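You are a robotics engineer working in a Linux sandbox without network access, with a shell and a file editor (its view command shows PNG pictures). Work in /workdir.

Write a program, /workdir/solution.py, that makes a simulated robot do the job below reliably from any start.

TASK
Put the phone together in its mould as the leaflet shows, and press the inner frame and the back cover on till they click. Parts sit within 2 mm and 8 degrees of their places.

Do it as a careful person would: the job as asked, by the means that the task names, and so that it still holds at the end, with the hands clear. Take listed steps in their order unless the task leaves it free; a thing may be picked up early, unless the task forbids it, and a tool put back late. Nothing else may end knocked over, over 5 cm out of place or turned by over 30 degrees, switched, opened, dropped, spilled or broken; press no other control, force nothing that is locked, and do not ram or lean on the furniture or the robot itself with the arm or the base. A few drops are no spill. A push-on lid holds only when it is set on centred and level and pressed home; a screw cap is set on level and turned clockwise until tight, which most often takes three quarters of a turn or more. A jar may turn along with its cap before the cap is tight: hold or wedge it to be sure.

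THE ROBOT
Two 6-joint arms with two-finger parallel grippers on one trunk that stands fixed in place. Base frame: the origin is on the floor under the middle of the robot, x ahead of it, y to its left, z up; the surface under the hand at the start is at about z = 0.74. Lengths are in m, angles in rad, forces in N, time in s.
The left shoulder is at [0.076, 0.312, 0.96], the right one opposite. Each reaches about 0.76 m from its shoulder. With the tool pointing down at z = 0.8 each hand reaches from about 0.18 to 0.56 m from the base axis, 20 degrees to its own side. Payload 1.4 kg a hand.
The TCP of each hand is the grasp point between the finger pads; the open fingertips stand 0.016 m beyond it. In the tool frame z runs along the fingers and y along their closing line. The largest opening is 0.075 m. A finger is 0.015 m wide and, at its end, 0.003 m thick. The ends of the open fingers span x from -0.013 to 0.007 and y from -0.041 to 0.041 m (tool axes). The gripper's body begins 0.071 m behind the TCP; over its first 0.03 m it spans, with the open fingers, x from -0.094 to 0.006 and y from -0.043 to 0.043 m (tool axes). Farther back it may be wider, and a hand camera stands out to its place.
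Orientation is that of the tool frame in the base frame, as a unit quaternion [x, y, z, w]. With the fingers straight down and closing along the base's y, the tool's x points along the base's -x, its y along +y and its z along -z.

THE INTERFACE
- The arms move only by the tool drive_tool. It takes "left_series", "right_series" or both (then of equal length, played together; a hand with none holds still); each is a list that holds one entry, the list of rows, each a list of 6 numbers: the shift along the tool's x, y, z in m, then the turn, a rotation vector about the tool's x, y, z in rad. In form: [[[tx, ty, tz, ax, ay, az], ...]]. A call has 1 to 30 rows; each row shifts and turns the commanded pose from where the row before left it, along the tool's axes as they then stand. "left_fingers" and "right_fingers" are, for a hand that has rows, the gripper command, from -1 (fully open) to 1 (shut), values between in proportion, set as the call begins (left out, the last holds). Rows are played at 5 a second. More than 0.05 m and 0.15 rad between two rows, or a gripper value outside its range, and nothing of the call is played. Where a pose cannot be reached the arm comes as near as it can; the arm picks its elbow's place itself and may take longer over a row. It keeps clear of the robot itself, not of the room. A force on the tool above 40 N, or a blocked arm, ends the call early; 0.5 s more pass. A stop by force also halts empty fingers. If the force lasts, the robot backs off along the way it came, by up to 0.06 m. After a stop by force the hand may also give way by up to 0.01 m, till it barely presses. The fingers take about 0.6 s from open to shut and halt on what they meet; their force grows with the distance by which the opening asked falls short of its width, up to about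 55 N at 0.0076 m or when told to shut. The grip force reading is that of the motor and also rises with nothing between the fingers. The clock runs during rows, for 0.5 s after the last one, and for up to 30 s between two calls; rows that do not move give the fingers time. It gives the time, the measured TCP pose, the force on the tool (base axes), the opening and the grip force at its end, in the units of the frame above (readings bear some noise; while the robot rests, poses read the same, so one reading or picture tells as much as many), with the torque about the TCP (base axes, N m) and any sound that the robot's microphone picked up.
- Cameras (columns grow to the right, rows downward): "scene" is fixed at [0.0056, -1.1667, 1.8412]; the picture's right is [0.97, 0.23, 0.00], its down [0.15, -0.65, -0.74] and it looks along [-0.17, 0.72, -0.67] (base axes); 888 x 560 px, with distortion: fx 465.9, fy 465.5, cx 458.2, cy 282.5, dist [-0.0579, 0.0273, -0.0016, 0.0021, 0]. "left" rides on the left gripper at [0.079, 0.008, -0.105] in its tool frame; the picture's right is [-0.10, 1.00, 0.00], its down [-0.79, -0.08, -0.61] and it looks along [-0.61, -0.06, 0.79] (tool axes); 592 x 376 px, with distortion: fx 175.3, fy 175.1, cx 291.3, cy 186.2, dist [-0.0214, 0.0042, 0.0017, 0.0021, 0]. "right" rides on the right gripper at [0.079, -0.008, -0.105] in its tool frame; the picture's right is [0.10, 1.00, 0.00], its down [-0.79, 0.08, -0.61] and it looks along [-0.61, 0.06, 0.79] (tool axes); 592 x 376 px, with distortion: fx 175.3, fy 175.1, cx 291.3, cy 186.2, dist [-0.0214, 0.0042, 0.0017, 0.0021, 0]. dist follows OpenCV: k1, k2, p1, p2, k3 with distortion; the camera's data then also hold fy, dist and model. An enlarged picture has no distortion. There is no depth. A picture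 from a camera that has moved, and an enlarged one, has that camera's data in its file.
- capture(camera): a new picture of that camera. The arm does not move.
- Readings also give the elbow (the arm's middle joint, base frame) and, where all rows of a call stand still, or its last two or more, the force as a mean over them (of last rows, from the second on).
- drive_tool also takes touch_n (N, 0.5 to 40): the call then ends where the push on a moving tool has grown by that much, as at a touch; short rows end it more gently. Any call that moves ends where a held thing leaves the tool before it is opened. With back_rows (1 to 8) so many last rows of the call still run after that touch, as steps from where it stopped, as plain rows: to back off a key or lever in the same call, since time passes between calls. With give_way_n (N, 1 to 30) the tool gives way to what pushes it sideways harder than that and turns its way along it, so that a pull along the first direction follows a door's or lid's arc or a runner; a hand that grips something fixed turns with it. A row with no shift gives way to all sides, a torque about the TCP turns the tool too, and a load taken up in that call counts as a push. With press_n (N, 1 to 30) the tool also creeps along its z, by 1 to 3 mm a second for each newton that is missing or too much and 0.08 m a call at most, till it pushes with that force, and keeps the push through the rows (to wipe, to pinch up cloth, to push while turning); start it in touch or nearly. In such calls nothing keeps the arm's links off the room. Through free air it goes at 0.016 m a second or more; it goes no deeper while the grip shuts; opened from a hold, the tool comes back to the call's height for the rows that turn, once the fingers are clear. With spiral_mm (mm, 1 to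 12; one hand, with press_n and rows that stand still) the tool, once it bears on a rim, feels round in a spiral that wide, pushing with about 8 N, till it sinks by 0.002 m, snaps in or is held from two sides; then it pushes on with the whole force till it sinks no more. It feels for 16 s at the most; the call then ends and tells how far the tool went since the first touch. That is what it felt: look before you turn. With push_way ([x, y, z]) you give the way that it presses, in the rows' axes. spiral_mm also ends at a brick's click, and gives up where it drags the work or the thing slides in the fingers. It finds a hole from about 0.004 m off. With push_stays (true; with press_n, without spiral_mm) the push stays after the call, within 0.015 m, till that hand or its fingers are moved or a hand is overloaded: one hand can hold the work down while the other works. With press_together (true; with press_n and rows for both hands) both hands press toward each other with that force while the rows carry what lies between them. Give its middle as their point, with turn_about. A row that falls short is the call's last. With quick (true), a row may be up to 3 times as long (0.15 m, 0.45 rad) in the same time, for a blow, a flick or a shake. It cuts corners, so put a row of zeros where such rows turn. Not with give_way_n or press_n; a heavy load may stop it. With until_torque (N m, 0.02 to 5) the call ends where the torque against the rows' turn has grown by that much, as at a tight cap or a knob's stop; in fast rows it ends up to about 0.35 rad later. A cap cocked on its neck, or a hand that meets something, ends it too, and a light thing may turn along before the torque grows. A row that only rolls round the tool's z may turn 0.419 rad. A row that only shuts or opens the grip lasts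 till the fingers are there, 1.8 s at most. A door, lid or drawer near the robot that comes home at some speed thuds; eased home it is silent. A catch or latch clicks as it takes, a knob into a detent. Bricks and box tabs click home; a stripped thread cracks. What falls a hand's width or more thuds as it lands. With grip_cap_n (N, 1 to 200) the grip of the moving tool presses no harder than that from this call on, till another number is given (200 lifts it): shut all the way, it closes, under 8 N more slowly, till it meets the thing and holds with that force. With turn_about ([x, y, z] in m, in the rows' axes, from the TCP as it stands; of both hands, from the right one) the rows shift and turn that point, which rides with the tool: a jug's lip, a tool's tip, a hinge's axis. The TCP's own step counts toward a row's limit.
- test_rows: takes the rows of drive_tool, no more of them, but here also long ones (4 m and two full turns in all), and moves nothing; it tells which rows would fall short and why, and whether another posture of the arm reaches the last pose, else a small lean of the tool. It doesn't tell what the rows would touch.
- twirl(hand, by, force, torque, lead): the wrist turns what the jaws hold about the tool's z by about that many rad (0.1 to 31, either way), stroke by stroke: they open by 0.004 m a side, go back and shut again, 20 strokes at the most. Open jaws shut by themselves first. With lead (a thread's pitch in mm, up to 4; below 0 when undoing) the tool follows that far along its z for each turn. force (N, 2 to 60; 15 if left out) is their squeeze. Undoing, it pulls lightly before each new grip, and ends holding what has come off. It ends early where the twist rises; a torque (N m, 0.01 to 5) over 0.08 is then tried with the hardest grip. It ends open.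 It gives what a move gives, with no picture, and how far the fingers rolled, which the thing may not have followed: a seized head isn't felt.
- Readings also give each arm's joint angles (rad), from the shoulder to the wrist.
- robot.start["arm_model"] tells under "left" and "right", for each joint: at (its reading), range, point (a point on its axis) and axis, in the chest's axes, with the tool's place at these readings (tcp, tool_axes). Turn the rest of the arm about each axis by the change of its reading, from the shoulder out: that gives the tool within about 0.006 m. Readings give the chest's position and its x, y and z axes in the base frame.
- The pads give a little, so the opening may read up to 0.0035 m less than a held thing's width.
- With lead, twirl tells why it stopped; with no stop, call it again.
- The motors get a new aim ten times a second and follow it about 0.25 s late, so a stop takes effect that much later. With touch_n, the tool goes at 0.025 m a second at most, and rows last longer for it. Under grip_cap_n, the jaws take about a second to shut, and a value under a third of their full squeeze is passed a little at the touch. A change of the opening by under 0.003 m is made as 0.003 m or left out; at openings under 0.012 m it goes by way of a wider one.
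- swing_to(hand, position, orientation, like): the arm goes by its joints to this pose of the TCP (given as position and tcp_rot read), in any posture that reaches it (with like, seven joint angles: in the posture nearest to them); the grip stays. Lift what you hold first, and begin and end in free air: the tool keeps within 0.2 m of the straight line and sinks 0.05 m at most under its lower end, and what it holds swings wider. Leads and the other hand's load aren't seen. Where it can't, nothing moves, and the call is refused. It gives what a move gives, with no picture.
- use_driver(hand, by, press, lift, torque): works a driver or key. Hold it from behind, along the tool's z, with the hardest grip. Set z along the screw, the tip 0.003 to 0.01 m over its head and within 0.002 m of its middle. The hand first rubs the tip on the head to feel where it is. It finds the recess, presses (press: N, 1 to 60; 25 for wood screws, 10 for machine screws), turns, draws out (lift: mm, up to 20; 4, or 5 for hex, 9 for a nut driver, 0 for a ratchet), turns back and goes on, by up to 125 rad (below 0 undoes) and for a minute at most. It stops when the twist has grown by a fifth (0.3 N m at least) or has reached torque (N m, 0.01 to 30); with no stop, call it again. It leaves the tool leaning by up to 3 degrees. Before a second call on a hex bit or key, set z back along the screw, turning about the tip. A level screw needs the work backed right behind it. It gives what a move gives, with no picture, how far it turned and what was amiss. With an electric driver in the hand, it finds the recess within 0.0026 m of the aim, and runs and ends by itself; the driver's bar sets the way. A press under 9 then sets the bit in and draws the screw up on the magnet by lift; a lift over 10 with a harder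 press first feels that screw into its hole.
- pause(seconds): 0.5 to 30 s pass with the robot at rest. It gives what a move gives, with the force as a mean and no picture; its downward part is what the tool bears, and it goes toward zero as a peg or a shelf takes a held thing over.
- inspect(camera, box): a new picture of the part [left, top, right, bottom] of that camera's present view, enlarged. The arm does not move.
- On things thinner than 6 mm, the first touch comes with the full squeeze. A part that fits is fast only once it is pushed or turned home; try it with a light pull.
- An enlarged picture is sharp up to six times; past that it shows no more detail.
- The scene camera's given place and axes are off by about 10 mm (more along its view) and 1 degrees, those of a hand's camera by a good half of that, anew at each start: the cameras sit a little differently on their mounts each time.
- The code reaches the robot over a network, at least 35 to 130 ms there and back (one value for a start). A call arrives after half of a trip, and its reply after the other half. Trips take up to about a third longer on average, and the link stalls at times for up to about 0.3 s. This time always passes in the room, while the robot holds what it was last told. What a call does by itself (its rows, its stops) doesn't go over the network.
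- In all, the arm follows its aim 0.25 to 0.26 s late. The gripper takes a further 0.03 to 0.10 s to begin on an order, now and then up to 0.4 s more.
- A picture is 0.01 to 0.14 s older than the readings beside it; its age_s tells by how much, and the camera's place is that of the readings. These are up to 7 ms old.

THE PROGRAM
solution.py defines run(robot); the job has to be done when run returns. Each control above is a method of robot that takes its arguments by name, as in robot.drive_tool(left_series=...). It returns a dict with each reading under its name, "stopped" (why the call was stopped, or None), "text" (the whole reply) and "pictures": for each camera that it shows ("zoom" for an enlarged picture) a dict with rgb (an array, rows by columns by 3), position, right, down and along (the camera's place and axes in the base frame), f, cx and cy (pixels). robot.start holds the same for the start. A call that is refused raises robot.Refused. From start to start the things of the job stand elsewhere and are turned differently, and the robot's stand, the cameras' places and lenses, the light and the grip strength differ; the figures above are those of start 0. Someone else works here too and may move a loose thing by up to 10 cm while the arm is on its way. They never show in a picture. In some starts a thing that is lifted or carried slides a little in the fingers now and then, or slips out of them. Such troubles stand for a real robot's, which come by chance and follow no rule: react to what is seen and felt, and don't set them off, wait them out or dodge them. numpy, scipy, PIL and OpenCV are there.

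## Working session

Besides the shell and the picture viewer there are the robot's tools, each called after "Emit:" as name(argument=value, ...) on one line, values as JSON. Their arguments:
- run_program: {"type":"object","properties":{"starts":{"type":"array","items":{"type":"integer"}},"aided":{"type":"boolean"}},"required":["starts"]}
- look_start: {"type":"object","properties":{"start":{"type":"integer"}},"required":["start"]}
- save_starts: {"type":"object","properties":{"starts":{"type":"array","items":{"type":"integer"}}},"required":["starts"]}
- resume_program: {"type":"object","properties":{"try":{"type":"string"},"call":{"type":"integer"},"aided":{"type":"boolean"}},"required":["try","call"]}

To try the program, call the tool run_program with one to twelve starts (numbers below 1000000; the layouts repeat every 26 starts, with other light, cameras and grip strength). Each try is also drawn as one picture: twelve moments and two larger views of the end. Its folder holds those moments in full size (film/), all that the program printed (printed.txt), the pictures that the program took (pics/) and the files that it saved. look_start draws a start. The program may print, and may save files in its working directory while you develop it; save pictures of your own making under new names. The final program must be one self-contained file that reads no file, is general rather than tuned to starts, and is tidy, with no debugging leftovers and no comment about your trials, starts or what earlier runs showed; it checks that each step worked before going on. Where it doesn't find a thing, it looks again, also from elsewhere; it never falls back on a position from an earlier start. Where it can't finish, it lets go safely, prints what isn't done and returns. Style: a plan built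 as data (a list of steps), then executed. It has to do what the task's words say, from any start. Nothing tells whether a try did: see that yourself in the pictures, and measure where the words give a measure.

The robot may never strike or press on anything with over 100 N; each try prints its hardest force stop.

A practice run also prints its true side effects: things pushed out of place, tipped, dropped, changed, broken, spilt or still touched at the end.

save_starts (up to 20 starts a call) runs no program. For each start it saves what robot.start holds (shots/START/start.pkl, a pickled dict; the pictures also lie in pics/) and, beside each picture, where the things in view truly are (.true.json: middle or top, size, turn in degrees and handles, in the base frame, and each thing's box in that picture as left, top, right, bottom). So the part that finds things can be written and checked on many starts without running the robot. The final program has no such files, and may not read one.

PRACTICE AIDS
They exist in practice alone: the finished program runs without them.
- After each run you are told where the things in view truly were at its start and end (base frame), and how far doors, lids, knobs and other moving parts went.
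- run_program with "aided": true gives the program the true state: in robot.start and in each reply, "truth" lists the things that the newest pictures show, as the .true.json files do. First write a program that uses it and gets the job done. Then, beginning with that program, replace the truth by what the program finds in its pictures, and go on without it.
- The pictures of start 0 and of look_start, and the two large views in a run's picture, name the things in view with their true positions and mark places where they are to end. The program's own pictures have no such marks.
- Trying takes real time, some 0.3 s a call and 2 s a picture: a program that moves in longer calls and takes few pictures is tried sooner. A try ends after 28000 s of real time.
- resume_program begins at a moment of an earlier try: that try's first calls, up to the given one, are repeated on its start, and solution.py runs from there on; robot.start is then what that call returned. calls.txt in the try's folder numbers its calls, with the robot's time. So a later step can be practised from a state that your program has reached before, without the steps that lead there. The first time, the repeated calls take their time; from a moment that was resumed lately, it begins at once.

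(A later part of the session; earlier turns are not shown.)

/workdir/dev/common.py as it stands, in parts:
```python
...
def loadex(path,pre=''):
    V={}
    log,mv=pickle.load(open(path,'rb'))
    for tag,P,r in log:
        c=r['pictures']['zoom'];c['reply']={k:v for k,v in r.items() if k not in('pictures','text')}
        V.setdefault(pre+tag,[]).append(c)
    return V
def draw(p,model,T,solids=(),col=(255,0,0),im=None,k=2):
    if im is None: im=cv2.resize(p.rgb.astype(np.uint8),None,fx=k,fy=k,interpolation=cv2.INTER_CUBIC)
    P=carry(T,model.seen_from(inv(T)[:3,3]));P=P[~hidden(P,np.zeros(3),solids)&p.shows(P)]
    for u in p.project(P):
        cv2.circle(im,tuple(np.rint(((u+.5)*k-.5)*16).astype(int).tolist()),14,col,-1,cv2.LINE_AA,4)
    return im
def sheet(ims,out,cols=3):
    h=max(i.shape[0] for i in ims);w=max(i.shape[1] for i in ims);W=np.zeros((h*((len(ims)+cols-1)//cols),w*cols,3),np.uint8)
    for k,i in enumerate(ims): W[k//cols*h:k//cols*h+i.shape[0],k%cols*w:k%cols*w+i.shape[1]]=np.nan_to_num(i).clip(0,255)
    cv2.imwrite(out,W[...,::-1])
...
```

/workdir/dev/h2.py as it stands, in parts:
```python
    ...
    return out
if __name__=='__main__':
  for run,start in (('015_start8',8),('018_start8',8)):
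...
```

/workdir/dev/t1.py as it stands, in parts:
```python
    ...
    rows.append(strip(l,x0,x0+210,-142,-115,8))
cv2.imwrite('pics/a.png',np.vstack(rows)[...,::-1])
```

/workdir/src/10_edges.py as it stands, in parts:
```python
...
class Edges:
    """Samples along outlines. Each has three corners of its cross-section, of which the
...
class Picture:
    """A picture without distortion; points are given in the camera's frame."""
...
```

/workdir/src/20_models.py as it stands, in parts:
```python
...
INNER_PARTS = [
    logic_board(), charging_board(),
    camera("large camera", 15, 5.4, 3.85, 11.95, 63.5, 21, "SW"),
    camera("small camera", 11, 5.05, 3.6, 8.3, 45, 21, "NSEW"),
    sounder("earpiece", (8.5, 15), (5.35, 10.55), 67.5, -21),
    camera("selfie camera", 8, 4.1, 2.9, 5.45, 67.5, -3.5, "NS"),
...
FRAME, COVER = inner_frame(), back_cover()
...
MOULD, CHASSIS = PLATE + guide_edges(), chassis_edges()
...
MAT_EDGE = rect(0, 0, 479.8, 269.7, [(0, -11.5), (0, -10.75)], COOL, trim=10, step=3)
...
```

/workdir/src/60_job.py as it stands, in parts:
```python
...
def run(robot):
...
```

```bash
cd /workdir; grep -v "^STATE" runs/020_start18/log.txt | cut -c1-230 | head -120
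```

```text
acquire left [0.41 -4.11 1.17 0.49 0.15 0.09] [511.12 135.55 751.70 0.00 0.00 -86.92] c 10
  L0l t14 c16 tip [-21.9 -47.3 149.7] d [ 0.6  4.9 -0.4] mat 0.86/319 !rul 0.29/20 
MOULD True [-0.10 -19.38 0.00 0.00 0.00 0.06]
  L1l t17 c22 tip [-141.8  -24.7  148.7] d [1.5 0.3 0.2] mat 0.90/401 mou 0.92/290 rul 0.84/75 
  L2l t21 c28 tip [ 72.1 -97.2 144.2] d [-3.4 -0.1 -2.8] mat 0.85/283 mou 0.94/295 rul 0.85/46 
cand inner frame ((0.67 -148.08 84.56 -0.08) (0.42 -134.04 85.22 -0.23) (0.35 -44.05 89.15 2.14))
cand battery ((0.82 0.55 89.40 3.10) (0.82 0.55 89.41 3.10) (0.39 1.13 60.09 0.05))
cand back cover ((0.82 148.27 85.95 -0.15) (0.52 144.55 85.62 -0.01) (0.42 -38.77 88.80 2.50))
cand logic board ((0.81 149.99 -74.90 3.09) (0.43 144.47 -75.22 3.26) (0.40 150.74 -89.00 2.96))
cand charging board ((0.86 -140.26 -74.87 -3.92) (0.86 -140.26 -74.87 -3.92) (0.40 -200.19 -79.07 5.64))
cand loudspeaker ((0.89 -200.36 -74.73 5.94) (0.48 63.75 1.69 -0.09) (0.45 63.75 1.68 -0.11))
cand large camera ((0.87 139.83 -14.92 6.26) (0.87 139.83 -14.92 6.26) (0.46 46.43 2.85 -0.32))
cand small camera ((0.83 199.98 -14.86 -3.99) (0.45 -77.85 -38.79 1.13) (0.43 -59.59 -55.95 5.56))
cand earpiece ((0.78 205.10 -99.89 -4.91) (0.50 49.07 2.69 -0.09) (0.49 -56.04 -24.04 0.88))
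cand motor ((0.79 -140.24 -14.92 0.06) (0.78 -140.24 -14.92 0.06) (0.44 205.29 -60.88 0.06))
cand selfie camera ((0.87 205.02 -59.84 0.58) (0.47 -62.10 23.34 -1.45) (0.47 36.55 -65.93 6.66))
PICK logic board left spot [5.00 -0.50 1.80 0.00 0.00 0.00] roll/pitch [ 0. -0.] cost 2.60 cpu 0.35 c 28
  L3l t40 c32 tip [152.1 -75.9  19.2] d [-4.7  0.1 -2.6] mat 0.94/156 mou 0.81/96 rul 0.81/25 log 0.89/177 [150.14 -74.66 -3.00 0.00 0.00 3.07] 
TROUBLE the logic board is not where it was c 49
  L4l t60 c49 tip [153.8 -75.3   5.4] d [-0.1 -0.3 -0.2] mat 1.00/111 mou 0.76/87 rul 0.97/28 !log 0.48/96 [149.95 -74.83 -3.12 -0.02 -0.01 3.08] 
PICK charging board left spot [-6.50 -0.60 1.80 0.00 0.00 0.00] roll/pitch [ 0. -0.] cost 2.60 cpu 0.36 c 51
  L5l t68 c55 tip [-144.8  -68.2   24.3] d [4.  5.5 2. ] mat 0.85/174 mou 0.86/165 !rul 0.68/30 cha 0.95/139 [-139.84 -74.87 -3.00 0.00 0.00 -3.70] 
  L6l t72 c59 tip [-147.4  -75.1    6.3] d [-0.6 -0.1 -0. ] mat 0.81/104 mou 0.86/140 !rul 0.68/26 cha 0.99/144 [-139.83 -74.79 -3.00 0.00 0.00 -3.72] 
  L7l t78 c66 tip [-147.7  -74.6   -1.3] d [-0.8  0.2 -0.1] mat 0.67/75 mou 0.86/124 !rul 0.53/16 cha 0.98/143 [-139.82 -75.09 -3.00 0.00 0.00 -3.72] 
  L8l t80 c69 tip [-145.8  -75.4   -1.2] d [0.2 0.  0.1] mat 0.80/89 mou 0.87/126 !rul 0.73/22 cha 1.00/146 [-139.87 -75.23 -3.00 0.00 0.00 -3.73] 
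  CLOSED at [0.62 0.07 0.00 -0.01 0.54 0.73] opening 27.00 of 23 force 21.00
TROUBLE the fingers did not shut on the charging board c 71
PICK large camera left spot [0.00 0.00 0.67 0.00 0.00 0.00] roll/pitch [  0. -12.] cost 4.04 cpu 0.48 c 73
  L9l t91 c77 tip [135.6 -15.9  15.1] d [-3.   0.8 -1.9] mat 0.97/156 mou 0.97/125 rul 0.95/35 lar 1.00/84 [139.86 -14.28 -3.00 0.00 0.00 5.87] 
TROUBLE the large camera is not where it was c 91
  L10l t106 c91 tip [142.2 -13.6   6.7] d [-0.5  0.8  0.6] mat 0.98/151 mou 0.95/118 rul 0.86/31 !lar 0.11/9 [139.89 -14.36 -3.00 -0.00 0.00 5.85] 
PICK small camera left spot [0.00 0.00 0.62 0.00 0.00 90.00] roll/pitch [  0. -21.] cost 5.20 cpu 1.17 c 93
  L11l t116 c97 tip [201.7 -13.9  21.7] d [ 1.9 -1.1 -0.9] mat 0.61/48 mou 0.87/143 !rul 0.00/0 sma 0.90/72 [199.90 -14.40 -3.00 0.00 0.00 -3.11] 
  settle failed 19.00 14 [-2.22 1.91 -6.41 0.25 0.50 -0.27]
TROUBLE the mat was not made out c 114
  L12l t137 c114 tip [202.1  -9.4  12.9] d [0. 0. 0.] !mat 0.39/29 
PICK earpiece left spot [-2.55 0.00 0.70 0.00 0.00 0.00] roll/pitch [ 0. -3.] cost 4.83 cpu 0.47 c 116
  L13l t145 c120 tip [204.1 -96.9  29.7] d [-2.3  1.1 -0.2] mat 0.62/90 !mou 0.00/0 !rul 0.35/9 ear 0.91/91 [205.55 -98.82 -3.00 0.00 0.00 -4.40] 
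  settle failed 19.30 14 [-5.20 -3.32 -9.17 -0.82 0.86 -0.02]
  L14l t167 c137 tip [207.7 -96.2  12.5] d [-1.1 -0.4 -1.7] mat 0.66/80 !mou 0.00/0 !rul 0.44/11 ear 0.83/83 [205.81 -98.85 -3.00 0.00 0.00 -4.45] 
  settle failed 18.40 14 [-1.05 -1.79 -4.93 -1.01 -0.44 -0.00]
  L15l t187 c154 tip [205.1 -97.    3.1] d [ 0.3 -0.   0.2] mat 0.71/87 !mou 0.00/0 !rul 0.48/12 ear 0.84/84 [206.04 -98.81 -3.00 0.00 0.00 -4.37] 
  settle failed 19.30 14 [-2.63 -2.81 -5.66 -0.56 0.63 0.28]
  L16l t207 c170 tip [206.6 -96.1   3.8] d [-0.2 -0.1  0.2] mat 0.61/75 !mou 0.00/0 !rul 0.68/17 ear 0.67/67 [205.77 -98.84 -3.00 0.00 0.00 -4.39] 
  settle failed 17.50 14 [-4.19 -1.27 -7.16 0.15 1.57 0.06]
  L17l t224 c186 tip [207.5 -96.3   6.1] d [-0.4  1.4  1. ] mat 0.67/82 !mou 0.00/0 !rul 0.88/22 ear 0.65/65 [205.49 -99.01 -3.00 0.00 0.00 -4.39] 
TROUBLE the left arm was stopped: stopped in row 3 (left hand): the force on the tool passed its limit at 40 N (the readings are from after the stop); the commanded pose is now the measured one c 199
PICK selfie camera left spot [0.00 0.00 0.48 0.00 0.00 0.00] roll/pitch [  0. -15.] cost 4.40 cpu 0.63 c 201
  L18l t248 c205 tip [209.5 -59.5  28.1] d [2.  0.1 1.9] mat 0.58/73 !mou 0.00/0 !rul 0.91/21 sel 0.86/65 [205.30 -59.21 -3.00 0.00 0.00 1.62] 
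  settle failed 17.90 14 [-0.16 1.34 0.38 0.62 0.25 0.02]
  L19l t268 c222 tip [206.9 -59.9   5.1] d [-0.7  0.6 -0.4] mat 0.65/78 !mou 0.00/0 rul 0.96/23 sel 0.68/52 [205.28 -60.08 -3.00 0.00 0.00 1.66] 
  settle failed 18.80 14 [0.31 -0.96 -0.73 -0.08 -0.00 -0.11]
  L20l t288 c239 tip [208.1 -59.9   0.1] d [ 1.1 -0.9  0.6] mat 0.64/76 !mou 0.00/0 !rul 0.58/14 sel 0.76/58 [205.21 -60.04 -3.00 0.00 0.00 1.90] 
  settle failed 17.30 14 [0.17 -1.28 -0.47 -0.32 -0.44 -0.09]
TROUBLE the selfie camera is not where it was c 255
  L21l t305 c255 tip [206.9 -58.9  -1.2] d [-0.2 -0.2 -0.5] mat 0.67/79 !mou 0.00/0 !rul 0.79/19 !sel 0.17/13 [205.14 -60.03 -2.98 0.00 0.00 1.85] 
PICK motor left spot [0.00 0.00 0.70 0.00 0.00 0.00] roll/pitch [ 0. -0.] cost 2.60 cpu 0.38 c 257
  L22l t315 c261 tip [-136.1  -12.4   21.2] d [4.9 0.9 0.8] mat 0.97/245 !mou 0.63/38 rul 0.96/44 mot 0.98/63 [-140.12 -15.09 -3.00 0.00 0.00 0.06] 
  L23l t322 c267 tip [-140.   -16.3    4.6] d [-0.3 -1.1 -0.4] mat 1.00/246 !mou 0.93/14 rul 0.93/39 mot 1.00/64 [-140.22 -15.06 -3.00 0.00 0.00 0.06] 
  settle failed 16.90 14 [-1.33 1.44 1.00 0.15 -0.23 0.02]
TROUBLE the motor is not where it was c 284
  L24l t340 c284 tip [-140.   -15.6   -3.2] d [-1.1  0.9  0.1] mat 0.84/197 !mou 1.00/10 rul 0.95/39 !mot 0.22/14 [-140.29 -15.06 -3.00 0.00 0.00 0.06] 
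PICK loudspeaker left spot [9.60 0.00 0.70 0.00 0.00 0.00] roll/pitch [ 0. -0.] cost 5.00 cpu 0.35 c 286
  L25l t348 c290 tip [-186.7  -71.5   23.7] d [ 1.6 -1.1 -0.2] mat 0.90/140 mou 0.68/84 !rul 1.00/22 lou 0.98/114 [-199.79 -74.53 -3.00 0.00 0.00 5.94] 
  L26l t351 c294 tip [-189.8  -74.     4.2] d [-0.9 -0.3 -0.2] mat 0.96/135 mou 0.71/57 !rul 1.00/19 lou 0.99/115 [-199.66 -74.58 -3.00 0.00 0.00 5.95] 
  L27l t358 c302 tip [-190.   -74.    -1.9] d [ 0.5 -0.2  0.4] mat 0.97/132 mou 0.69/45 !rul 1.00/18 lou 0.92/107 [-199.68 -74.44 -3.00 0.00 0.00 6.01] 
  L28l t359 c305 tip [-190.6  -73.5   -2. ] d [0.1 0.1 0.1] mat 0.97/133 mou 0.69/46 !rul 1.00/17 lou 0.92/107 [-199.72 -74.31 -3.00 0.00 0.00 6.08] 
  CLOSED at [-0.45 -0.13 0.30 0.29 0.43 -1.10] opening 18.20 of 19 force 20.70
  L29l t363 c309 tip [-190.4  -73.4   -2.2] d [-0.4 -0.2 -0.2] mat 0.97/138 mou 0.72/53 !rul 1.00/20 lou 0.99/105 [-199.66 -74.31 -3.00 -0.01 -0.03 6.12] 
  L30l t365 c312 tip [-190.4  -75.7   18.9] d [ 0.1  0.5 -0.1] mat 0.97/151 mou 0.78/92 !rul 0.64/14 
     held 0.96/102 18.20 moved [0.03 0.00 -0.00 0.00 0.00 -0.22] to seat [-140.71 -35.15 16.14 -0.24 -0.04 6.09]
  IN HAND [-0.30 -0.09 0.08 0.34 0.42 -1.08]
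  L31l t368 c315 tip [-51.3 -41.2  19.9] d [-2.5  2.3 -0.8] mou 0.95/198 cha 0.92/386 mat 1.00/73 
     held 0.92/97 17.90 moved [-0.13 0.08 0.00 0.00 -0.04 -0.35] to seat [-1.62 0.33 17.16 -0.01 0.30 0.01]
  L32l t371 c319 tip [-48.8 -42.2   8. ] d [ 1.2 -0.8  0.4] mou 0.90/186 cha 0.92/382 mat 1.00/64 mould moved 0.5
     held 0.97/103 17.90 moved [-0.14 0.09 -0.00 0.01 -0.03 -0.36] to seat [1.27 -0.86 5.26 -0.35 0.14 -0.43]
  L33l t380 c328 tip [-51.  -41.2   5.2] d [-0.8 -0.2  0.1] mou 0.95/190 cha 0.92/365 mat 1.00/64 
     held 0.91/96 17.90 moved [-0.10 0.11 -0.00 0.00 -0.02 -0.70] to seat [-1.08 0.09 2.37 -0.24 -0.16 0.51]
  L34l t390 c339 tip [-49.8 -41.2   5.2] d [0.  0.3 0.1] mou 0.93/189 cha 0.91/356 mat 1.00/62 
     held 0.92/98 17.90 moved [-0.06 0.09 0.00 0.01 -0.05 -0.51] to seat [0.18 0.35 2.27 -0.53 -0.67 -0.28]
  RELEASE loudspeaker [0.18 0.35 2.27 -0.53 -0.67 -0.28] c 339
  L35l t395 c344 tip [-50.2 -41.7  18.6] d [ 0.2 -0.7 -0.5] mou 0.96/232 cha 0.82/561 mat 1.00/35 lou 1.00/60 [-59.26 -41.98 1.87 0.52 0.08 0.32] mould moved 0.3
  L36l t398 c347 tip [ 19.5 -43.3  19.4] d [-0.   0.7 -0.6] mou 0.96/208 cha 0.95/644 mat 1.00/88 lou 1.00/60 [-59.64 -41.81 2.19 0.92 0.33 0.32] 
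  OFFSET loudspeaker [0.06 -0.33 0.19 0.92 0.33 0.26] sd [0.23 0.03 0.02 0.01] c 347
PICK battery left spot [0.00 0.00 0.70 0.00 0.00 90.00] roll/pitch [  0. -21.] cost 6.12 cpu 3.08 c 347
  L37l t405 c350 tip [ 2.8 92.8 26.7] d [3.3 0.8 3.3] mat 0.84/72 mou 0.96/136 !rul 0.00/0 bat 0.79/170 [-0.82 88.07 -3.00 0.00 0.00 3.06] 
  settle failed 17.00 14 [-1.38 -0.45 1.43 0.39 0.11 -0.14]
TROUBLE the mat was not made out c 367
  L38l t424 c367 tip [-1.5 92.3  5.1] d [0. 0. 0.] !mat 0.40/6 
PICK inner frame left spot [0.00 0.00 0.50 0.00 0.00 0.00] roll/pitch [ 2. -0.] cost 3.97 cpu 1.26 c 368
  L39l t433 c371 tip [-147.2   83.6   22.8] d [ 0.3 -0.5  2. ] mat 0.93/250 mou 0.94/143 rul 0.98/45 inn 0.81/240 [-147.97 85.22 -3.00 0.00 0.00 -0.09] mould moved 0.7
  L40l t442 c379 tip [-147.5   86.6    3.8] d [0.4 0.5 0.1] mat 0.79/185 mou 0.98/118 rul 0.97/39 inn 0.78/231 [-147.82 84.92 -3.00 0.00 0.00 -0.14] 
  settle failed 17.90 14 [-0.60 -0.04 -1.51 0.03 0.87 0.65]
  L41l t461 c396 tip [-146.7   84.5   -1.5] d [ 0.5 -0.4  0.6] mat 0.76/164 mou 0.95/89 !rul 0.13/5 inn 0.74/220 [-147.85 84.88 -3.00 0.00 0.00 -0.58] 
  settle failed 17.90 14 [0.78 -3.08 -6.90 -1.07 0.14 0.01]
  L42l t479 c412 tip [-148.2   88.1    3.2] d [ 0.4  0.1 -0. ] mat 0.93/210 mou 0.97/92 rul 1.00/39 inn 0.70/207 [-147.99 84.49 -3.00 0.00 0.00 -0.52] 
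  settle failed 17.40 14 [0.10 2.19 0.04 0.44 -0.88 -0.15]
TROUBLE the inner frame is not where it was c 428
  L43l t496 c428 tip [-148.9   82.4   -4.4] d [-0.8  0.1 -0.7] mat 0.93/190 mou 1.00/78 rul 1.00/39 !inn 0.32/95 [-148.39 84.43 -3.21 -0.04 -0.04 -0.52] 
PICK back cover left spot [-60.00 0.00 -1.20 0.00 0.00 0.00] roll/pitch [  4. -36.] cost 18.99 cpu 8.97 c 429
TROUBLE the mat was not made out c 432
  L44l t511 c432 tip [82.4 79.1 -0.2] d [0. 0. 0.] !mat 0.40/60 
TROUBLE the left arm was stopped: stopped in row 3 (left hand): the force on the tool passed its limit at 40 N (the readings are from after the stop); the commanded pose is now the measured one c 434
Traceback (most recent call last):
  File "solution.py", line 1439, in run
    bench.pick(part, grip)
    ~~~~~~~~~~^^^^^^^^^^^^
  File "solution.py", line 1482, in <lambda>
    setattr(cls, name, lambda self, *a, **k: f(lambda: inner(self, *a, **k), self, *a, **k))
                                             ~^^^^^^^^^^^^^^^^^^^^^^^^^^^^^^^^^^^^^^^^^^^^^
  File "solution.py", line 1620, in _
    call()
    ~~~~^^
  File "solution.py", line 1482, in <lambda>
    setattr(cls, name, lambda self, *a, **k: f(lambda: inner(self, *a, **k), self, *a, **k))
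                                                       ~~~~~^^^^^^^^^^^^^^^
  File "solution.py", line 1342, in pick
    self.look(target=part, reach=5)
    ~~~~~~~~~^^^^^^^^^^^^^^^^^^^^^^
  File "solution.py", line 1482, in <lambda>
```

```bash
cd /workdir; cat > dev/v.py <<'E'
"""v.py run k1 k2 ... : close-ups of looks (k = last picture, k.i picture i)"""
from common import *
PARTS={p.name:p for p in INNER_PARTS+[FRAME,COVER]}
def load(run):
    L=pickle.load(open(glob.glob(f'runs/{run}*/looks.pkl')[0] if not run.endswith('pkl') else run,'rb'))
    return L
def pics(l): return [Picture(dict(p,rgb=cv2.imdecode(p['png'],1))) for p in l['pictures']]
if __name__=='__main__':
    ims=[];plain='-p' in sys.argv;K=2 if '-2' in sys.argv else 1
    for a in [a for a in sys.argv[1:] if a[0]!='-']:
        if '_' in a: L=load(a);continue
        k,_,i=a.partition('.');l=L[int(k)];p=pics(l)[int(i or -1)]
        im=cv2.resize(p.rgb.astype(np.uint8),None,fx=K,fy=K,interpolation=cv2.INTER_CUBIC)
        if not plain:
            for q in l['fits']:
                if q['model']: draw(p,Edges(**q['model']),q['eye']@q['found']['T'],(),(255,0,0),im,K)
                elif i=='0': draw(p,MAT_EDGE if q['name']=='mat' else MOULD,q['eye']@q['found']['T'],l['solids'],(0,255,0),im,K)
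        cv2.putText(im,a,(3,16),0,.6,(255,255,0),2);ims.append(im)
    sheet(ims,'pics/a.png',3 if K==1 else 2)
E
python3 dev/v.py 020_start18 4 8 10 12.0 21 24 38.0 13.0 7.0; grep -v "^STATE\|^cand\|held" runs/020_start3/log.txt | cut -c1-200 | grep -v "^  L"
```

```text
acquire left [-2.54 2.81 8.34 0.09 -0.35 -0.42] [443.04 353.95 752.65 0.00 0.00 -44.10] c 10
MOULD True [-0.07 -19.82 0.00 0.00 0.00 0.05]
PICK logic board left spot [5.00 -0.50 1.80 0.00 0.00 0.00] roll/pitch [ 0. -0.] cost 2.60 cpu 0.35 c 28
  CLOSED at [-0.51 0.51 0.00 -0.11 -0.17 -0.42] opening 32.90 of 34 force 23.50
  IN HAND [-0.53 0.04 -0.03 -0.09 -0.00 -0.30]
  settle failed 17.40 14 [-0.37 0.15 0.21 -0.88 -0.73 -0.11]
  RELEASE logic board [0.06 0.15 2.59 0.59 0.40 0.36] c 150
  OFFSET logic board [0.14 0.23 -0.15 0.92 0.33 0.12] sd [0.2  0.01 0.01 0.  ] c 158
PICK charging board left spot [-6.50 -0.60 1.80 0.00 0.00 0.00] roll/pitch [ 0. -0.] cost 2.60 cpu 0.39 c 158
  CLOSED at [0.49 -0.53 0.14 -0.35 -0.68 0.16] opening 23.10 of 23 force 23.80
  IN HAND [0.04 -0.47 0.11 -0.44 -0.73 1.48]
  RELEASE charging board [0.31 0.37 2.41 0.15 0.12 0.25] c 190
  OFFSET charging board [0.07 -0.56 0.45 -2.04 0.11 -0.11] sd [0.34 0.02 0.06 0.01] c 198
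PICK large camera left spot [0.00 0.00 0.67 0.00 0.00 0.00] roll/pitch [ 0. -0.] cost 2.60 cpu 0.35 c 198
  settle failed 18.20 14 [0.84 -0.42 -0.16 0.00 -0.15 0.52]
  settle failed 18.00 14 [4.68 1.98 3.04 -0.28 -1.24 0.20]
  CLOSED at [-0.68 -0.04 -0.16 0.07 0.40 -1.14] opening 14.00 of 15 force 23.50
  IN HAND [1.16 -0.09 0.92 0.27 -0.16 -1.13]
  settle failed 17.60 14 [-0.40 -0.20 -0.36 -0.85 -0.56 -0.04]
  settle failed 18.10 14 [-0.23 -0.27 0.25 -0.14 -0.04 0.36]
  RELEASE large camera [0.33 0.31 2.61 0.81 0.49 0.48] c 306
  OFFSET large camera [0.23 0.27 0.12 0.59 0.24 0.25] sd [0.23 0.03 0.02 0.01] c 314
PICK small camera left spot [0.00 0.00 0.62 0.00 0.00 90.00] roll/pitch [-0. -9.] cost 3.68 cpu 0.54 c 314
  settle failed 18.50 14 [2.06 -1.33 2.24 -0.32 -0.09 1.42]
  settle failed 18.60 14 [2.31 -3.71 5.78 0.02 -1.20 0.40]
TROUBLE the mat was not made out c 352
PICK earpiece left spot [-2.55 0.00 0.70 0.00 0.00 0.00] roll/pitch [ 0. -0.] cost 4.70 cpu 0.49 c 354
  settle failed 18.00 14 [2.13 0.35 1.63 0.53 0.09 -0.47]
  settle failed 18.10 14 [1.29 -0.01 3.24 -0.47 -0.34 0.38]
  settle failed 19.50 14 [1.94 -0.56 0.74 -0.12 -0.22 -0.15]
  settle failed 18.20 14 [1.02 1.30 2.83 0.71 0.19 -0.08]
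  settle failed 18.30 14 [0.44 1.42 1.51 0.39 0.04 0.81]
  settle failed 19.50 14 [2.06 2.54 2.37 0.29 -0.29 0.26]
  settle failed 18.40 14 [-0.97 -0.48 -0.17 0.87 1.01 -0.88]
  CLOSED at [0.98 0.14 0.62 -1.17 -1.18 0.90] opening 14.00 of 15 force 25.20
  IN HAND [1.16 -0.05 1.54 -0.91 -1.40 0.56]
  RELEASE earpiece [-0.06 0.22 3.45 1.14 1.17 0.12] c 536
  OFFSET earpiece [-0.23 0.56 0.01 0.04 0.15 0.16] sd [0.24 0.05 0.04 0.02] c 544
PICK selfie camera left spot [0.00 0.00 0.48 0.00 0.00 90.00] roll/pitch [ 0. -0.] cost 2.62 cpu 0.35 c 544
  settle failed 18.30 14 [-1.91 1.42 -2.95 0.48 -0.07 -0.33]
TROUBLE the selfie camera is not where it was c 577
PICK motor left spot [0.00 0.00 0.70 0.00 0.00 90.00] roll/pitch [ 0. -0.] cost 2.60 cpu 0.35 c 579
  CLOSED at [-0.79 0.32 -0.31 0.04 0.46 -0.35] opening 8.80 of 10 force 26.50
  IN HAND [-1.20 0.08 -0.24 -0.01 0.44 -0.33]
  settle failed 17.30 14 [-0.69 0.69 0.50 0.48 -0.16 -1.26]
  RELEASE motor [-0.24 0.14 2.68 -1.13 -1.49 1.51] c 642
  OFFSET motor [-0.06 0.10 -0.36 0.24 0.28 -0.00] sd [0.24 0.03 0.05 0.  ] c 650
PICK loudspeaker left spot [9.60 0.00 0.70 0.00 0.00 0.00] roll/pitch [ 0. -9.] cost 6.08 cpu 0.36 c 650
  CLOSED at [0.24 -0.26 0.19 -0.11 -0.29 -0.50] opening 17.80 of 19 force 25.40
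  IN HAND [0.09 0.03 0.28 -0.14 -0.29 -1.10]
  RELEASE loudspeaker [-0.31 0.24 2.77 0.31 0.07 -0.65] c 686
  OFFSET loudspeaker [1.96 -0.51 -1.98 -0.37 -0.96 0.23] sd [0.22 0.03 0.01 0.01] c 694
PICK battery left spot [0.00 0.00 0.70 0.00 0.00 0.00] roll/pitch [ 0. -0.] cost 2.60 cpu 1.66 c 694
  CLOSED at [0.67 -0.53 0.39 0.46 0.48 -0.63] opening 54.90 of 56 force 23.40
  IN HAND [0.35 0.08 0.35 0.35 -0.33 -0.66]
  RELEASE battery [-0.03 0.33 2.80 0.08 0.11 0.18] c 734
  OFFSET battery [0.19 0.12 0.51 0.30 0.24 0.25] sd [0.33 0.01 0.01 0.  ] c 742
PICK inner frame left spot [0.00 0.00 0.50 0.00 0.00 0.00] roll/pitch [ 0. -0.] cost 2.60 cpu 1.11 c 742
  CLOSED at [0.27 0.08 -0.15 -0.27 -0.97 0.51] opening 66.80 of 68 force 25.00
  IN HAND [0.29 0.20 -0.34 -0.37 -1.05 0.50]
  RELEASE inner frame [0.19 0.24 3.05 0.20 0.06 -0.09] c 777
  OFFSET inner frame [0.28 0.05 1.61 -0.57 0.11 -0.03] sd [0.32 0.01 0.   0.  ] c 785
  HEARD snap c 797
  PUSH True (snap) calls 4
  OFFSET inner frame [0.13 -0.24 0.28 -0.20 -0.02 0.00] sd [0.32 0.01 0.   0.  ] c 805
PICK back cover left spot [0.00 0.00 -1.20 0.00 0.00 0.00] roll/pitch [  0. -18.] cost 4.76 cpu 1.33 c 805
  settle failed 17.50 14 [0.99 0.74 3.14 0.26 0.37 0.15]
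  settle failed 17.40 14 [0.82 1.20 -0.61 0.33 0.13 0.18]
  CLOSED at [-0.46 0.07 0.29 -0.09 0.10 0.02] opening 66.80 of 68 force 24.80
  IN HAND [-1.71 0.11 -2.74 -0.19 0.28 -0.39]
  RELEASE back cover [0.06 -0.27 5.54 -0.86 -0.04 -0.10] c 917
  OFFSET back cover [-0.26 -0.31 1.14 0.64 -0.26 -0.02] sd [0.11 0.   0.   0.  ] c 925
  PUSH False () calls 5
  OFFSET back cover [-0.40 -0.40 1.04 0.57 -0.23 -0.01] sd [0.12 0.   0.   0.  ] c 944
END calls 946 cpu 41.89
```

View /workdir/pics/a.png

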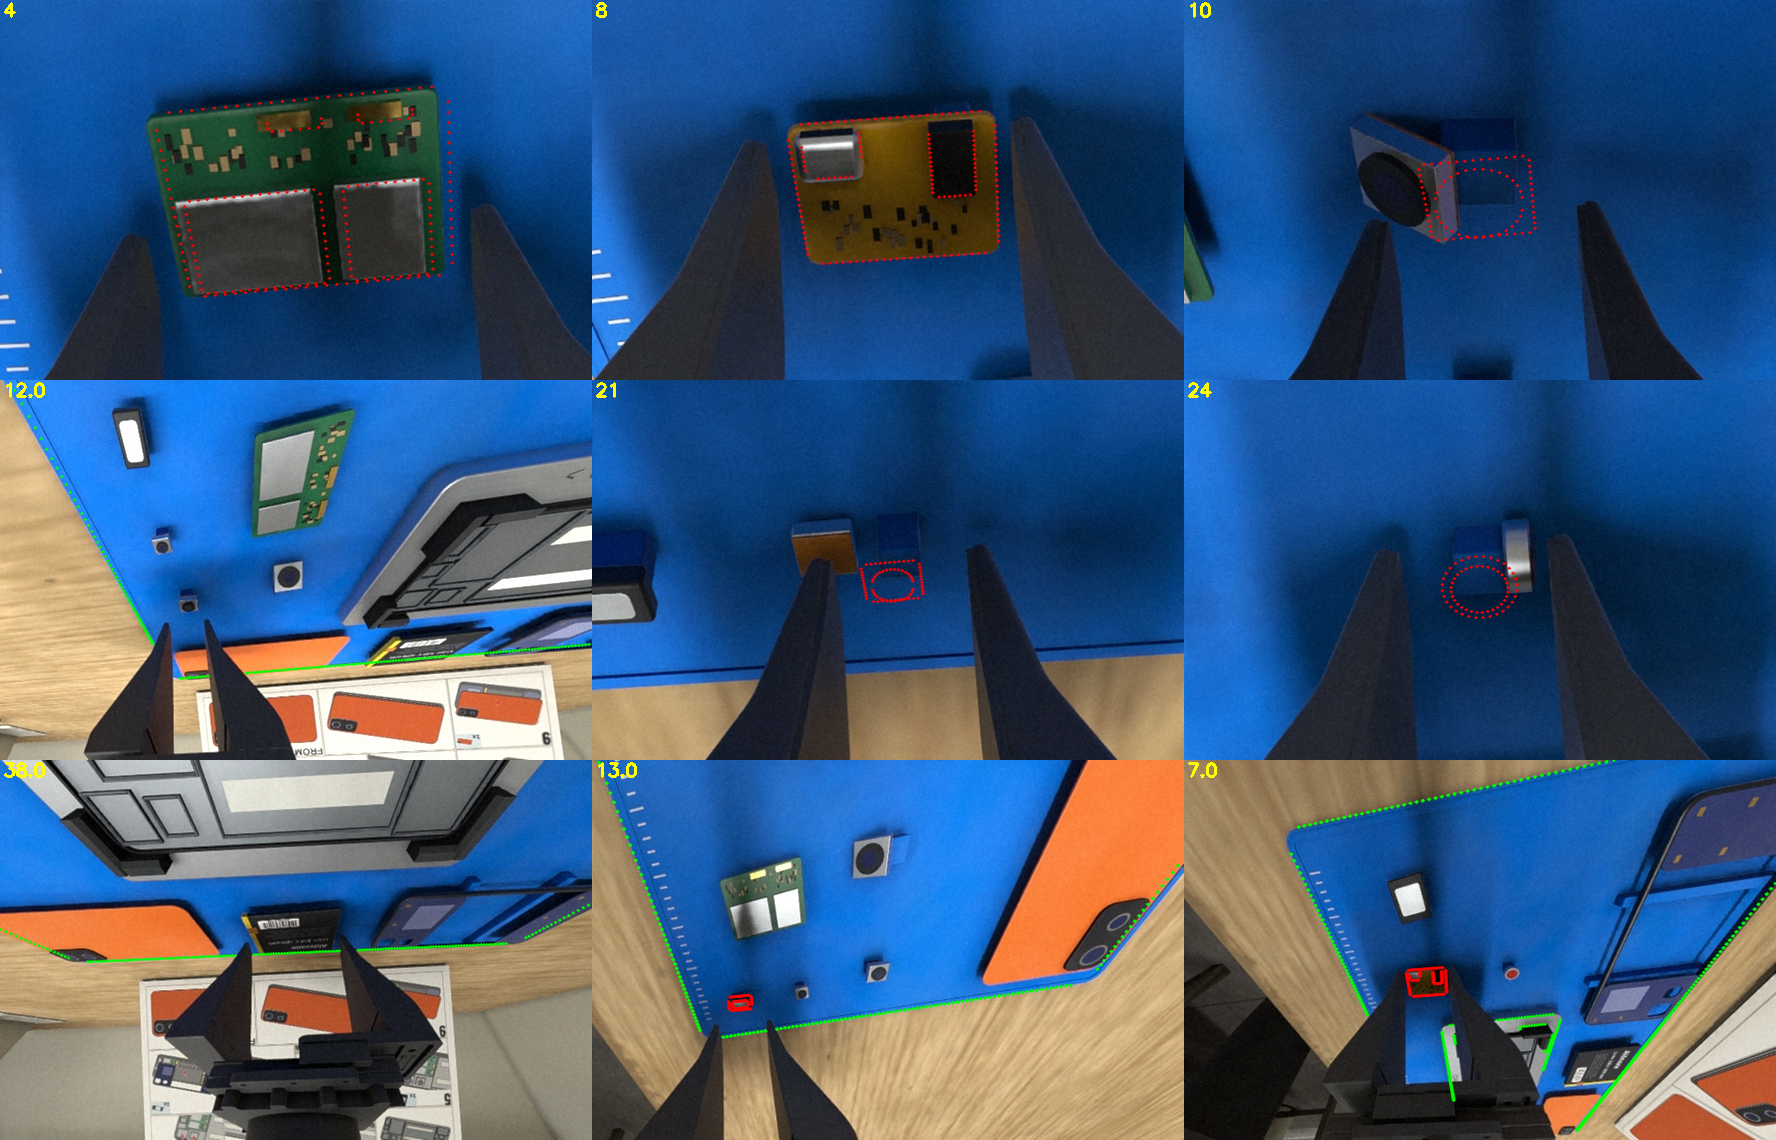

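```bash
cd /workdir; sed -n 30,52p runs/020_start18/calls.txt | cut -c1-330; ls runs/020_start18 | head -30; head -30 dev/t10.py; head -30 dev/t9.py
```

```text
30 40.4 s drive_tool
31 40.5 s inspect
32 40.5 s inspect
33 42.4 s drive_tool
34 43.5 s drive_tool
35 44.9 s drive_tool
36 46.0 s drive_tool
37 47.2 s drive_tool
38 48.4 s drive_tool
39 49.5 s drive_tool
40 50.9 s drive_tool
41 52.0 s drive_tool
42 53.4 s drive_tool
43 54.8 s drive_tool
44 55.9 s drive_tool
45 57.1 s drive_tool
46 58.4 s drive_tool
47 59.8 s drive_tool
48 59.8 s inspect
49 59.9 s inspect
50 60.9 s drive_tool
51 62.9 s drive_tool
52 67.2 s drive_tool
calls.txt
film
film.png
log.txt
looks.pkl
pics
printed.txt
solution.py
state_116.pkl
state_201.pkl
state_257.pkl
state_28.pkl
state_286.pkl
state_347.pkl
state_368.pkl
state_429.pkl
state_51.pkl
state_73.pkl
state_93.pkl
from common import *
log=pickle.load(open('runs/013_start8/ex.pkl','rb'))
st=pickle.load(open(f'shots/8/start.pkl','rb'));ch=Chain(st,'right');q0=log[0][1]
for tag,q,r in log:
    if tag.startswith('swing') and tag!='swing J6':
        T=ch.forward(q);A=T.copy();A[:3,3]=np.round(A[:3,3]);qa=ch.solve(A,q)
        print(tag,((q-q0)/DEG)[:4],'rounded',((qa-q0)/DEG)[:4],'read',((np.array(r['right_joint angles'])[ch.JOINTS]-q0)/DEG)[:4],r['right_force'])
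from common import *
log=pickle.load(open(sys.argv[1],'rb'))
st=pickle.load(open(f'shots/8/start.pkl','rb'));ch=Chain(st,'right');q0=log[0][1]
im=np.full((1000,1850,3),255,np.uint8);last=''
def P(i,a): return (int(10+i*10),int(500-a*220))
for a in (-2,-1,0,1,2): cv2.line(im,P(0,a),P(183,a),(200,200,200))
C=[(0,0,0),(255,0,0),(0,160,0),(0,0,255)]
for i in range(1,len(log)):
    if log[i][0]!=last: last=log[i][0];cv2.putText(im,last,P(i,2.1),0,.5,(0,0,0));cv2.line(im,P(i-.5,2),P(i-.5,-2),(200,200,200))
    a,b=((np.array(log[k][2]['right_joint angles'])[ch.JOINTS]-q0)/DEG for k in(i-1,i));c,d=((log[k][1]-q0)/DEG for k in(i-1,i))
    for j in range(4):
        cv2.line(im,P(i-1,a[j]),P(i,b[j]),C[j],2);cv2.line(im,P(i-1,c[j]),P(i,d[j]),tuple(150+x*105//255 for x in C[j]),1)
cv2.imwrite('pics/stair.png',im)
```

```bash
cd /workdir; for s in 5 9; do echo == $s; grep -v "^STATE\|^cand\|held" runs/020_start$s/log.txt | cut -c1-170 | grep -v "^  L"; done
```

```text
== 5
acquire right [0.20 -3.67 1.19 0.21 0.04 0.27] [406.18 -7.57 752.48 0.00 0.00 -83.73] c 10
MOULD True [-0.62 -19.56 0.00 0.00 0.00 0.03]
acquire left [-1.90 5.61 3.01 0.50 -0.03 0.61] [419.86 -17.16 753.18 -0.00 -0.00 -90.22] c 23
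PICK logic board right spot [5.00 -0.50 1.80 0.00 0.00 90.00] roll/pitch [ 0. -0.] cost 2.60 cpu 0.34 c 36
  CLOSED at [0.48 0.40 0.15 0.06 -0.08 0.09] opening 15.00 of 16 force 22.80
  IN HAND [0.53 -0.02 0.20 0.10 -0.03 0.26]
  RELEASE logic board [-0.36 -0.18 2.80 -0.84 1.33 -0.20] c 84
  OFFSET logic board [-0.09 -0.12 -0.15 0.54 -0.64 -0.35] sd [0.21 0.01 0.01 0.  ] c 92
PICK charging board left spot [-6.50 -0.60 1.80 0.00 0.00 0.00] roll/pitch [ 0. -0.] cost 2.90 cpu 0.36 c 92
  CLOSED at [0.60 -0.69 0.09 -0.66 -0.51 -0.91] opening 23.00 of 23 force 22.40
  IN HAND [0.49 -0.46 0.19 -0.73 -0.26 -0.43]
  settle failed 17.00 14 [0.10 -0.36 0.40 -0.55 -0.68 0.33]
  settle failed 16.60 14 [-0.02 -0.61 -0.53 -0.56 -0.84 -0.03]
  RELEASE charging board [-0.37 0.31 3.20 0.57 0.84 0.07] c 193
  OFFSET charging board [-0.20 0.09 0.37 -2.11 0.66 -0.60] sd [0.35 0.02 0.06 0.01] c 203
PICK large camera right spot [0.00 0.00 0.67 0.00 0.00 180.00] roll/pitch [ 0. -0.] cost 2.90 cpu 0.41 c 203
  CLOSED at [-0.01 0.24 -0.01 -0.24 0.56 -0.40] opening 14.00 of 15 force 20.80
  IN HAND [-0.61 -0.18 0.02 -0.21 0.49 -0.56]
  settle failed 16.50 14 [-1.76 0.06 0.67 -0.19 0.61 0.55]
  settle failed 17.40 14 [0.35 0.03 -0.14 -0.16 0.01 -0.51]
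  RELEASE large camera [-0.08 0.14 2.78 0.01 0.02 0.97] c 283
  OFFSET large camera [-0.39 -0.49 0.08 1.21 -0.03 -0.39] sd [0.24 0.03 0.02 0.01] c 291
PICK small camera right spot [0.00 0.00 0.62 0.00 0.00 90.00] roll/pitch [ 0. -0.] cost 2.60 cpu 0.36 c 291
  CLOSED at [0.71 -0.08 0.41 0.00 -0.05 0.28] opening 10.00 of 11 force 21.00
  IN HAND [0.51 0.02 0.36 -0.01 -0.11 0.71]
  settle failed 17.90 14 [-0.22 -0.63 -0.22 0.06 -0.36 0.19]
  settle failed 17.40 14 [-1.69 -1.24 0.19 -0.16 0.36 1.25]
  settle failed 17.10 14 [0.81 0.10 0.64 0.38 -0.48 0.78]
  settle failed 17.70 14 [0.65 0.07 -0.95 0.35 -0.87 0.92]
  settle failed 17.80 14 [0.74 -0.65 -0.12 -0.34 -0.29 0.62]
  RELEASE small camera [0.44 0.63 1.78 0.16 -0.05 -0.08] c 454
  OFFSET small camera [-0.33 -0.09 -0.34 1.71 -0.05 0.17] sd [0.42 0.02 0.04 0.01] c 462
PICK earpiece right spot [0.00 0.00 0.70 0.00 0.00 180.00] roll/pitch [ 0. -0.] cost 2.60 cpu 0.34 c 462
  CLOSED at [0.25 0.27 -0.11 -0.06 0.53 -0.43] opening 14.00 of 15 force 22.40
  IN HAND [0.37 -0.05 -0.06 0.02 0.61 -0.37]
  RELEASE earpiece [-0.12 -0.03 2.52 0.10 -0.46 0.69] c 499
  OFFSET earpiece [-0.26 0.61 0.04 -0.71 2.22 0.55] sd [0.24 0.05 0.04 0.02] c 507
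PICK selfie camera right spot [0.00 0.00 0.48 0.00 0.00 90.00] roll/pitch [ 0. -0.] cost 2.62 cpu 0.34 c 507
TROUBLE the mat was not made out c 517
PICK motor left spot [0.00 0.00 0.70 0.00 0.00 90.00] roll/pitch [ 0. -0.] cost 2.90 cpu 0.37 c 519
  CLOSED at [0.25 0.70 0.08 -0.52 0.33 -0.17] opening 8.50 of 10 force 38.60
  IN HAND [0.61 -0.15 0.02 -0.53 0.34 0.03]
  settle failed 16.80 14 [-1.59 -0.22 -1.80 -0.03 0.26 -0.77]
  settle failed 17.60 14 [0.02 -0.11 -1.48 -0.52 -1.13 0.43]
  settle failed 17.50 14 [-0.98 -0.46 -1.06 0.47 -0.01 1.27]
  settle failed 17.70 14 [0.74 -0.15 -1.53 1.02 -0.35 -0.22]
  settle failed 16.70 14 [-0.32 -0.36 -1.19 0.80 -0.48 0.13]
  settle failed 17.20 14 [0.17 0.57 -1.60 1.01 -0.65 0.90]
  settle failed 17.10 14 [-0.06 -0.00 -1.57 1.07 -0.93 -0.18]
  settle failed 17.40 14 [-0.89 0.00 -1.56 1.69 -1.04 -1.59]
  settle failed 17.70 14 [-0.54 -0.43 -1.47 0.57 0.44 0.85]
  settle failed 16.40 14 [-0.20 -0.91 -1.61 -0.07 -0.50 -0.83]
  settle failed 16.70 14 [-1.06 0.34 -0.97 0.58 -0.80 -0.18]
  RELEASE motor [0.76 0.33 4.22 -0.53 0.77 0.26] c 737
  OFFSET motor [-0.23 0.43 -0.97 1.35 -0.31 0.24] sd [0.42 0.03 0.05 0.  ] c 747
PICK loudspeaker left spot [9.60 0.00 0.70 0.00 0.00 0.00] roll/pitch [ 0. -9.] cost 6.08 cpu 0.36 c 747
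TROUBLE the loudspeaker is not where it was c 766
PICK battery right spot [0.00 0.00 0.70 0.00 0.00 180.00] roll/pitch [  0. -12.] cost 4.34 cpu 2.04 c 768
  settle failed 16.90 14 [-0.10 0.69 -0.84 0.25 0.06 -1.01]
  settle failed 17.30 14 [-1.18 -0.74 0.68 -0.16 0.02 -0.16]
  settle failed 16.90 14 [-0.33 0.45 -1.43 -0.16 0.11 0.35]
  settle failed 18.10 14 [0.63 -1.69 0.11 -0.54 -0.09 0.21]
  settle failed 16.80 14 [0.45 -0.55 0.66 -0.16 -0.07 0.11]
  settle failed 17.50 14 [-0.97 -0.02 1.91 0.09 0.06 -0.37]
TROUBLE the battery is not where it was c 872
PICK inner frame left spot [0.00 0.00 0.50 0.00 0.00 0.00] roll/pitch [ 0. -0.] cost 2.90 cpu 1.17 c 874
TROUBLE the left arm was stopped: stopped in row 2 (left hand): the force on the tool passed its limit at 40 N (the readings are from after the stop); the commanded pose 
PICK back cover right spot [0.00 0.00 -1.20 0.00 0.00 180.00] roll/pitch [ 0. -0.] cost 2.90 cpu 1.13 c 888
  settle failed 18.70 14 [-2.98 6.17 -4.68 0.48 1.13 -0.51]
  settle failed 16.50 14 [-0.34 1.43 -1.02 0.11 0.54 0.11]
  CLOSED at [0.43 -0.44 0.23 0.02 -0.49 0.68] opening 67.00 of 68 force 22.90
  IN HAND [0.09 0.08 0.44 0.41 -0.34 0.56]
  settle failed 16.40 14 [-0.52 0.42 1.05 0.41 -0.28 0.02]
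  settle failed 16.70 14 [0.20 -0.35 -0.03 0.11 -0.21 0.02]
  settle failed 16.80 14 [0.46 0.38 -0.27 0.06 -0.23 0.02]
  RELEASE back cover [-0.11 -0.01 2.52 0.00 0.24 0.00] c 1014
  OFFSET back cover [0.18 -0.13 1.30 -0.37 0.26 0.44] sd [0.11 0.   0.   0.  ] c 1022
  settle failed 16.40 14 [-0.62 -0.47 -0.74 0.64 -0.22 -0.14]
  HEARD snap c 1060
  PUSH True (snap) calls 3
  OFFSET back cover [0.31 0.14 0.04 -0.26 0.10 -0.21] sd [0.11 0.   0.   0.  ] c 1068
END calls 1070 cpu 42.60
== 9
acquire right [5.73 -1.43 -4.80 0.22 0.04 0.22] [508.01 -5.94 752.39 -0.00 -0.00 -90.33] c 10
MOULD True [0.74 -19.95 0.00 0.00 0.00 -0.07]
acquire left [0.89 1.63 -13.35 0.49 0.11 0.16] [512.24 -17.18 752.58 -0.00 -0.00 -93.41] c 23
PICK logic board right spot [5.00 -0.50 1.80 0.00 0.00 90.00] roll/pitch [ 0. -0.] cost 2.60 cpu 0.33 c 36
  CLOSED at [-0.08 -0.60 -0.06 -0.14 -0.11 0.39] opening 15.10 of 16 force 20.80
  IN HAND [-0.24 0.04 -0.02 0.03 -0.14 0.24]
  settle failed 17.50 14 [1.90 -4.08 -2.86 -0.97 -0.35 0.11]
  settle failed 16.90 14 [1.71 -1.34 0.17 -0.21 -0.05 -0.16]
  settle failed 16.90 14 [1.24 -3.83 -2.17 -0.66 -0.57 0.23]
  settle failed 16.70 14 [0.49 0.62 1.27 0.10 -1.05 0.01]
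  settle failed 17.40 14 [-1.44 1.14 1.13 -0.54 0.71 -0.07]
  settle failed 16.80 14 [-0.25 0.92 1.74 -0.43 -0.42 -0.08]
  RELEASE logic board [-0.20 -0.88 1.84 0.53 0.48 -0.11] c 213
  OFFSET logic board [0.28 -0.08 -0.23 1.11 -0.74 -0.13] sd [0.27 0.01 0.01 0.01] c 221
PICK charging board left spot [-6.50 -0.60 1.80 0.00 0.00 0.00] roll/pitch [ 0. -6.] cost 3.66 cpu 0.44 c 221
  CLOSED at [0.82 -0.62 -0.14 -0.23 -0.00 -0.09] opening 22.90 of 23 force 21.70
  IN HAND [0.42 -0.48 0.10 -0.13 0.65 -1.04]
TROUBLE the left arm cannot reach [-65.  -5.  27.] c 246
PICK large camera right spot [0.00 0.00 0.67 0.00 0.00 180.00] roll/pitch [ 0. -0.] cost 2.90 cpu 0.34 c 248
  settle failed 16.80 14 [-0.06 0.02 -0.42 -0.31 0.88 1.06]
  CLOSED at [0.13 0.29 -0.17 -0.51 0.94 -0.31] opening 14.20 of 15 force 21.20
  IN HAND [-0.70 0.02 -0.06 -0.52 1.01 -0.06]
  settle failed 17.50 14 [1.18 -0.64 -4.19 -0.63 -0.05 -0.26]
  settle failed 17.50 14 [-0.95 0.26 0.41 -0.02 -0.89 -0.49]
  settle failed 17.30 14 [-0.34 -1.48 -0.45 -1.37 -0.37 -0.03]
  RELEASE large camera [-0.02 0.10 2.08 1.15 0.27 -0.11] c 358
  OFFSET large camera [0.04 -0.55 -0.14 0.10 -0.02 -0.02] sd [0.25 0.02 0.02 0.01] c 366
PICK small camera right spot [0.00 0.00 0.62 0.00 0.00 180.00] roll/pitch [ 0. -3.] cost 2.96 cpu 0.38 c 366
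  CLOSED at [0.10 0.08 -0.07 0.24 -0.60 0.15] opening 10.10 of 11 force 21.30
  IN HAND [-0.74 -0.15 -0.03 0.24 -0.55 0.33]
  settle failed 18.10 14 [0.07 -0.91 -6.22 -0.74 -0.07 0.89]
  settle failed 17.60 14 [0.84 0.47 -1.42 -0.01 -0.80 -0.32]
  settle failed 18.50 14 [-3.07 3.19 1.65 -0.18 0.50 0.15]
  settle failed 16.60 14 [-1.59 0.87 0.65 -0.79 0.50 -0.52]
  settle failed 18.60 14 [-1.83 1.70 1.24 -0.60 0.23 -0.61]
  settle failed 17.60 14 [-1.47 2.47 1.48 -0.26 -0.24 -1.35]
  settle failed 18.50 14 [-1.09 1.21 0.53 -0.47 -0.26 -1.56]
  settle failed 17.10 14 [-0.62 1.38 0.13 -1.13 -0.54 0.25]
  settle failed 19.10 14 [-0.31 0.27 -1.76 -0.46 -0.45 -1.36]
  RELEASE small camera [0.41 -0.46 3.78 0.40 0.40 1.50] c 577
  OFFSET small camera [0.58 -0.86 0.12 0.48 0.31 -0.11] sd [0.25 0.04 0.02 0.01] c 587
PICK earpiece right spot [0.00 0.00 0.70 0.00 0.00 180.00] roll/pitch [ 0. -0.] cost 2.60 cpu 0.35 c 587
  settle failed 16.20 14 [2.57 -0.90 1.62 -0.57 -0.40 0.22]
  CLOSED at [0.60 0.31 -0.13 0.12 0.80 0.30] opening 13.90 of 15 force 21.00
  IN HAND [0.23 0.03 0.15 0.27 0.77 0.16]
  RELEASE earpiece [-0.10 -0.34 2.28 0.03 0.10 -0.30] c 660
  OFFSET earpiece [-0.22 0.59 -0.24 0.19 1.90 0.36] sd [0.47 0.06 0.04 0.02] c 668
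PICK selfie camera right spot [0.00 0.00 0.48 0.00 0.00 90.00] roll/pitch [ 0. -0.] cost 2.62 cpu 0.36 c 668
  CLOSED at [-0.43 0.78 0.02 0.18 0.44 0.18] opening 7.00 of 8 force 40.30
  IN HAND [-2.19 -0.49 -0.10 0.16 0.35 0.16]
  settle failed 16.60 14 [-0.37 -0.23 0.67 -0.23 0.12 0.23]
  RELEASE selfie camera [0.30 0.11 2.18 0.22 -0.15 -0.15] c 729
  OFFSET selfie camera [0.03 0.45 -0.07 2.57 0.44 0.89] sd [0.54 0.03 0.04 0.02] c 739
PICK motor left spot [0.00 0.00 0.70 0.00 0.00 0.00] roll/pitch [ 0. -9.] cost 3.98 cpu 0.63 c 739
TROUBLE the mat was not made out c 745
PICK loudspeaker left spot [9.60 0.00 0.70 0.00 0.00 0.00] roll/pitch [ 0. -3.] cost 5.64 cpu 0.37 c 746
TROUBLE the mat was not made out c 750
PICK battery right spot [0.00 0.00 0.70 0.00 0.00 90.00] roll/pitch [  0. -33.] cost 7.86 cpu 4.88 c 752
TROUBLE the mat was not made out c 757
PICK inner frame left spot [51.30 0.00 0.50 0.00 0.00 90.00] roll/pitch [  0. -30.] cost 10.50 cpu 6.79 c 757
TROUBLE the mat was not made out c 767
PICK back cover right spot [30.00 0.00 -1.20 0.00 0.00 0.00] roll/pitch [ 2. -0.] cost 6.80 cpu 3.37 c 769
  settle failed 17.20 14 [0.77 0.67 0.76 0.30 -1.35 0.49]
TROUBLE the back cover is not where it was c 794
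END calls 797 cpu 48.22
```

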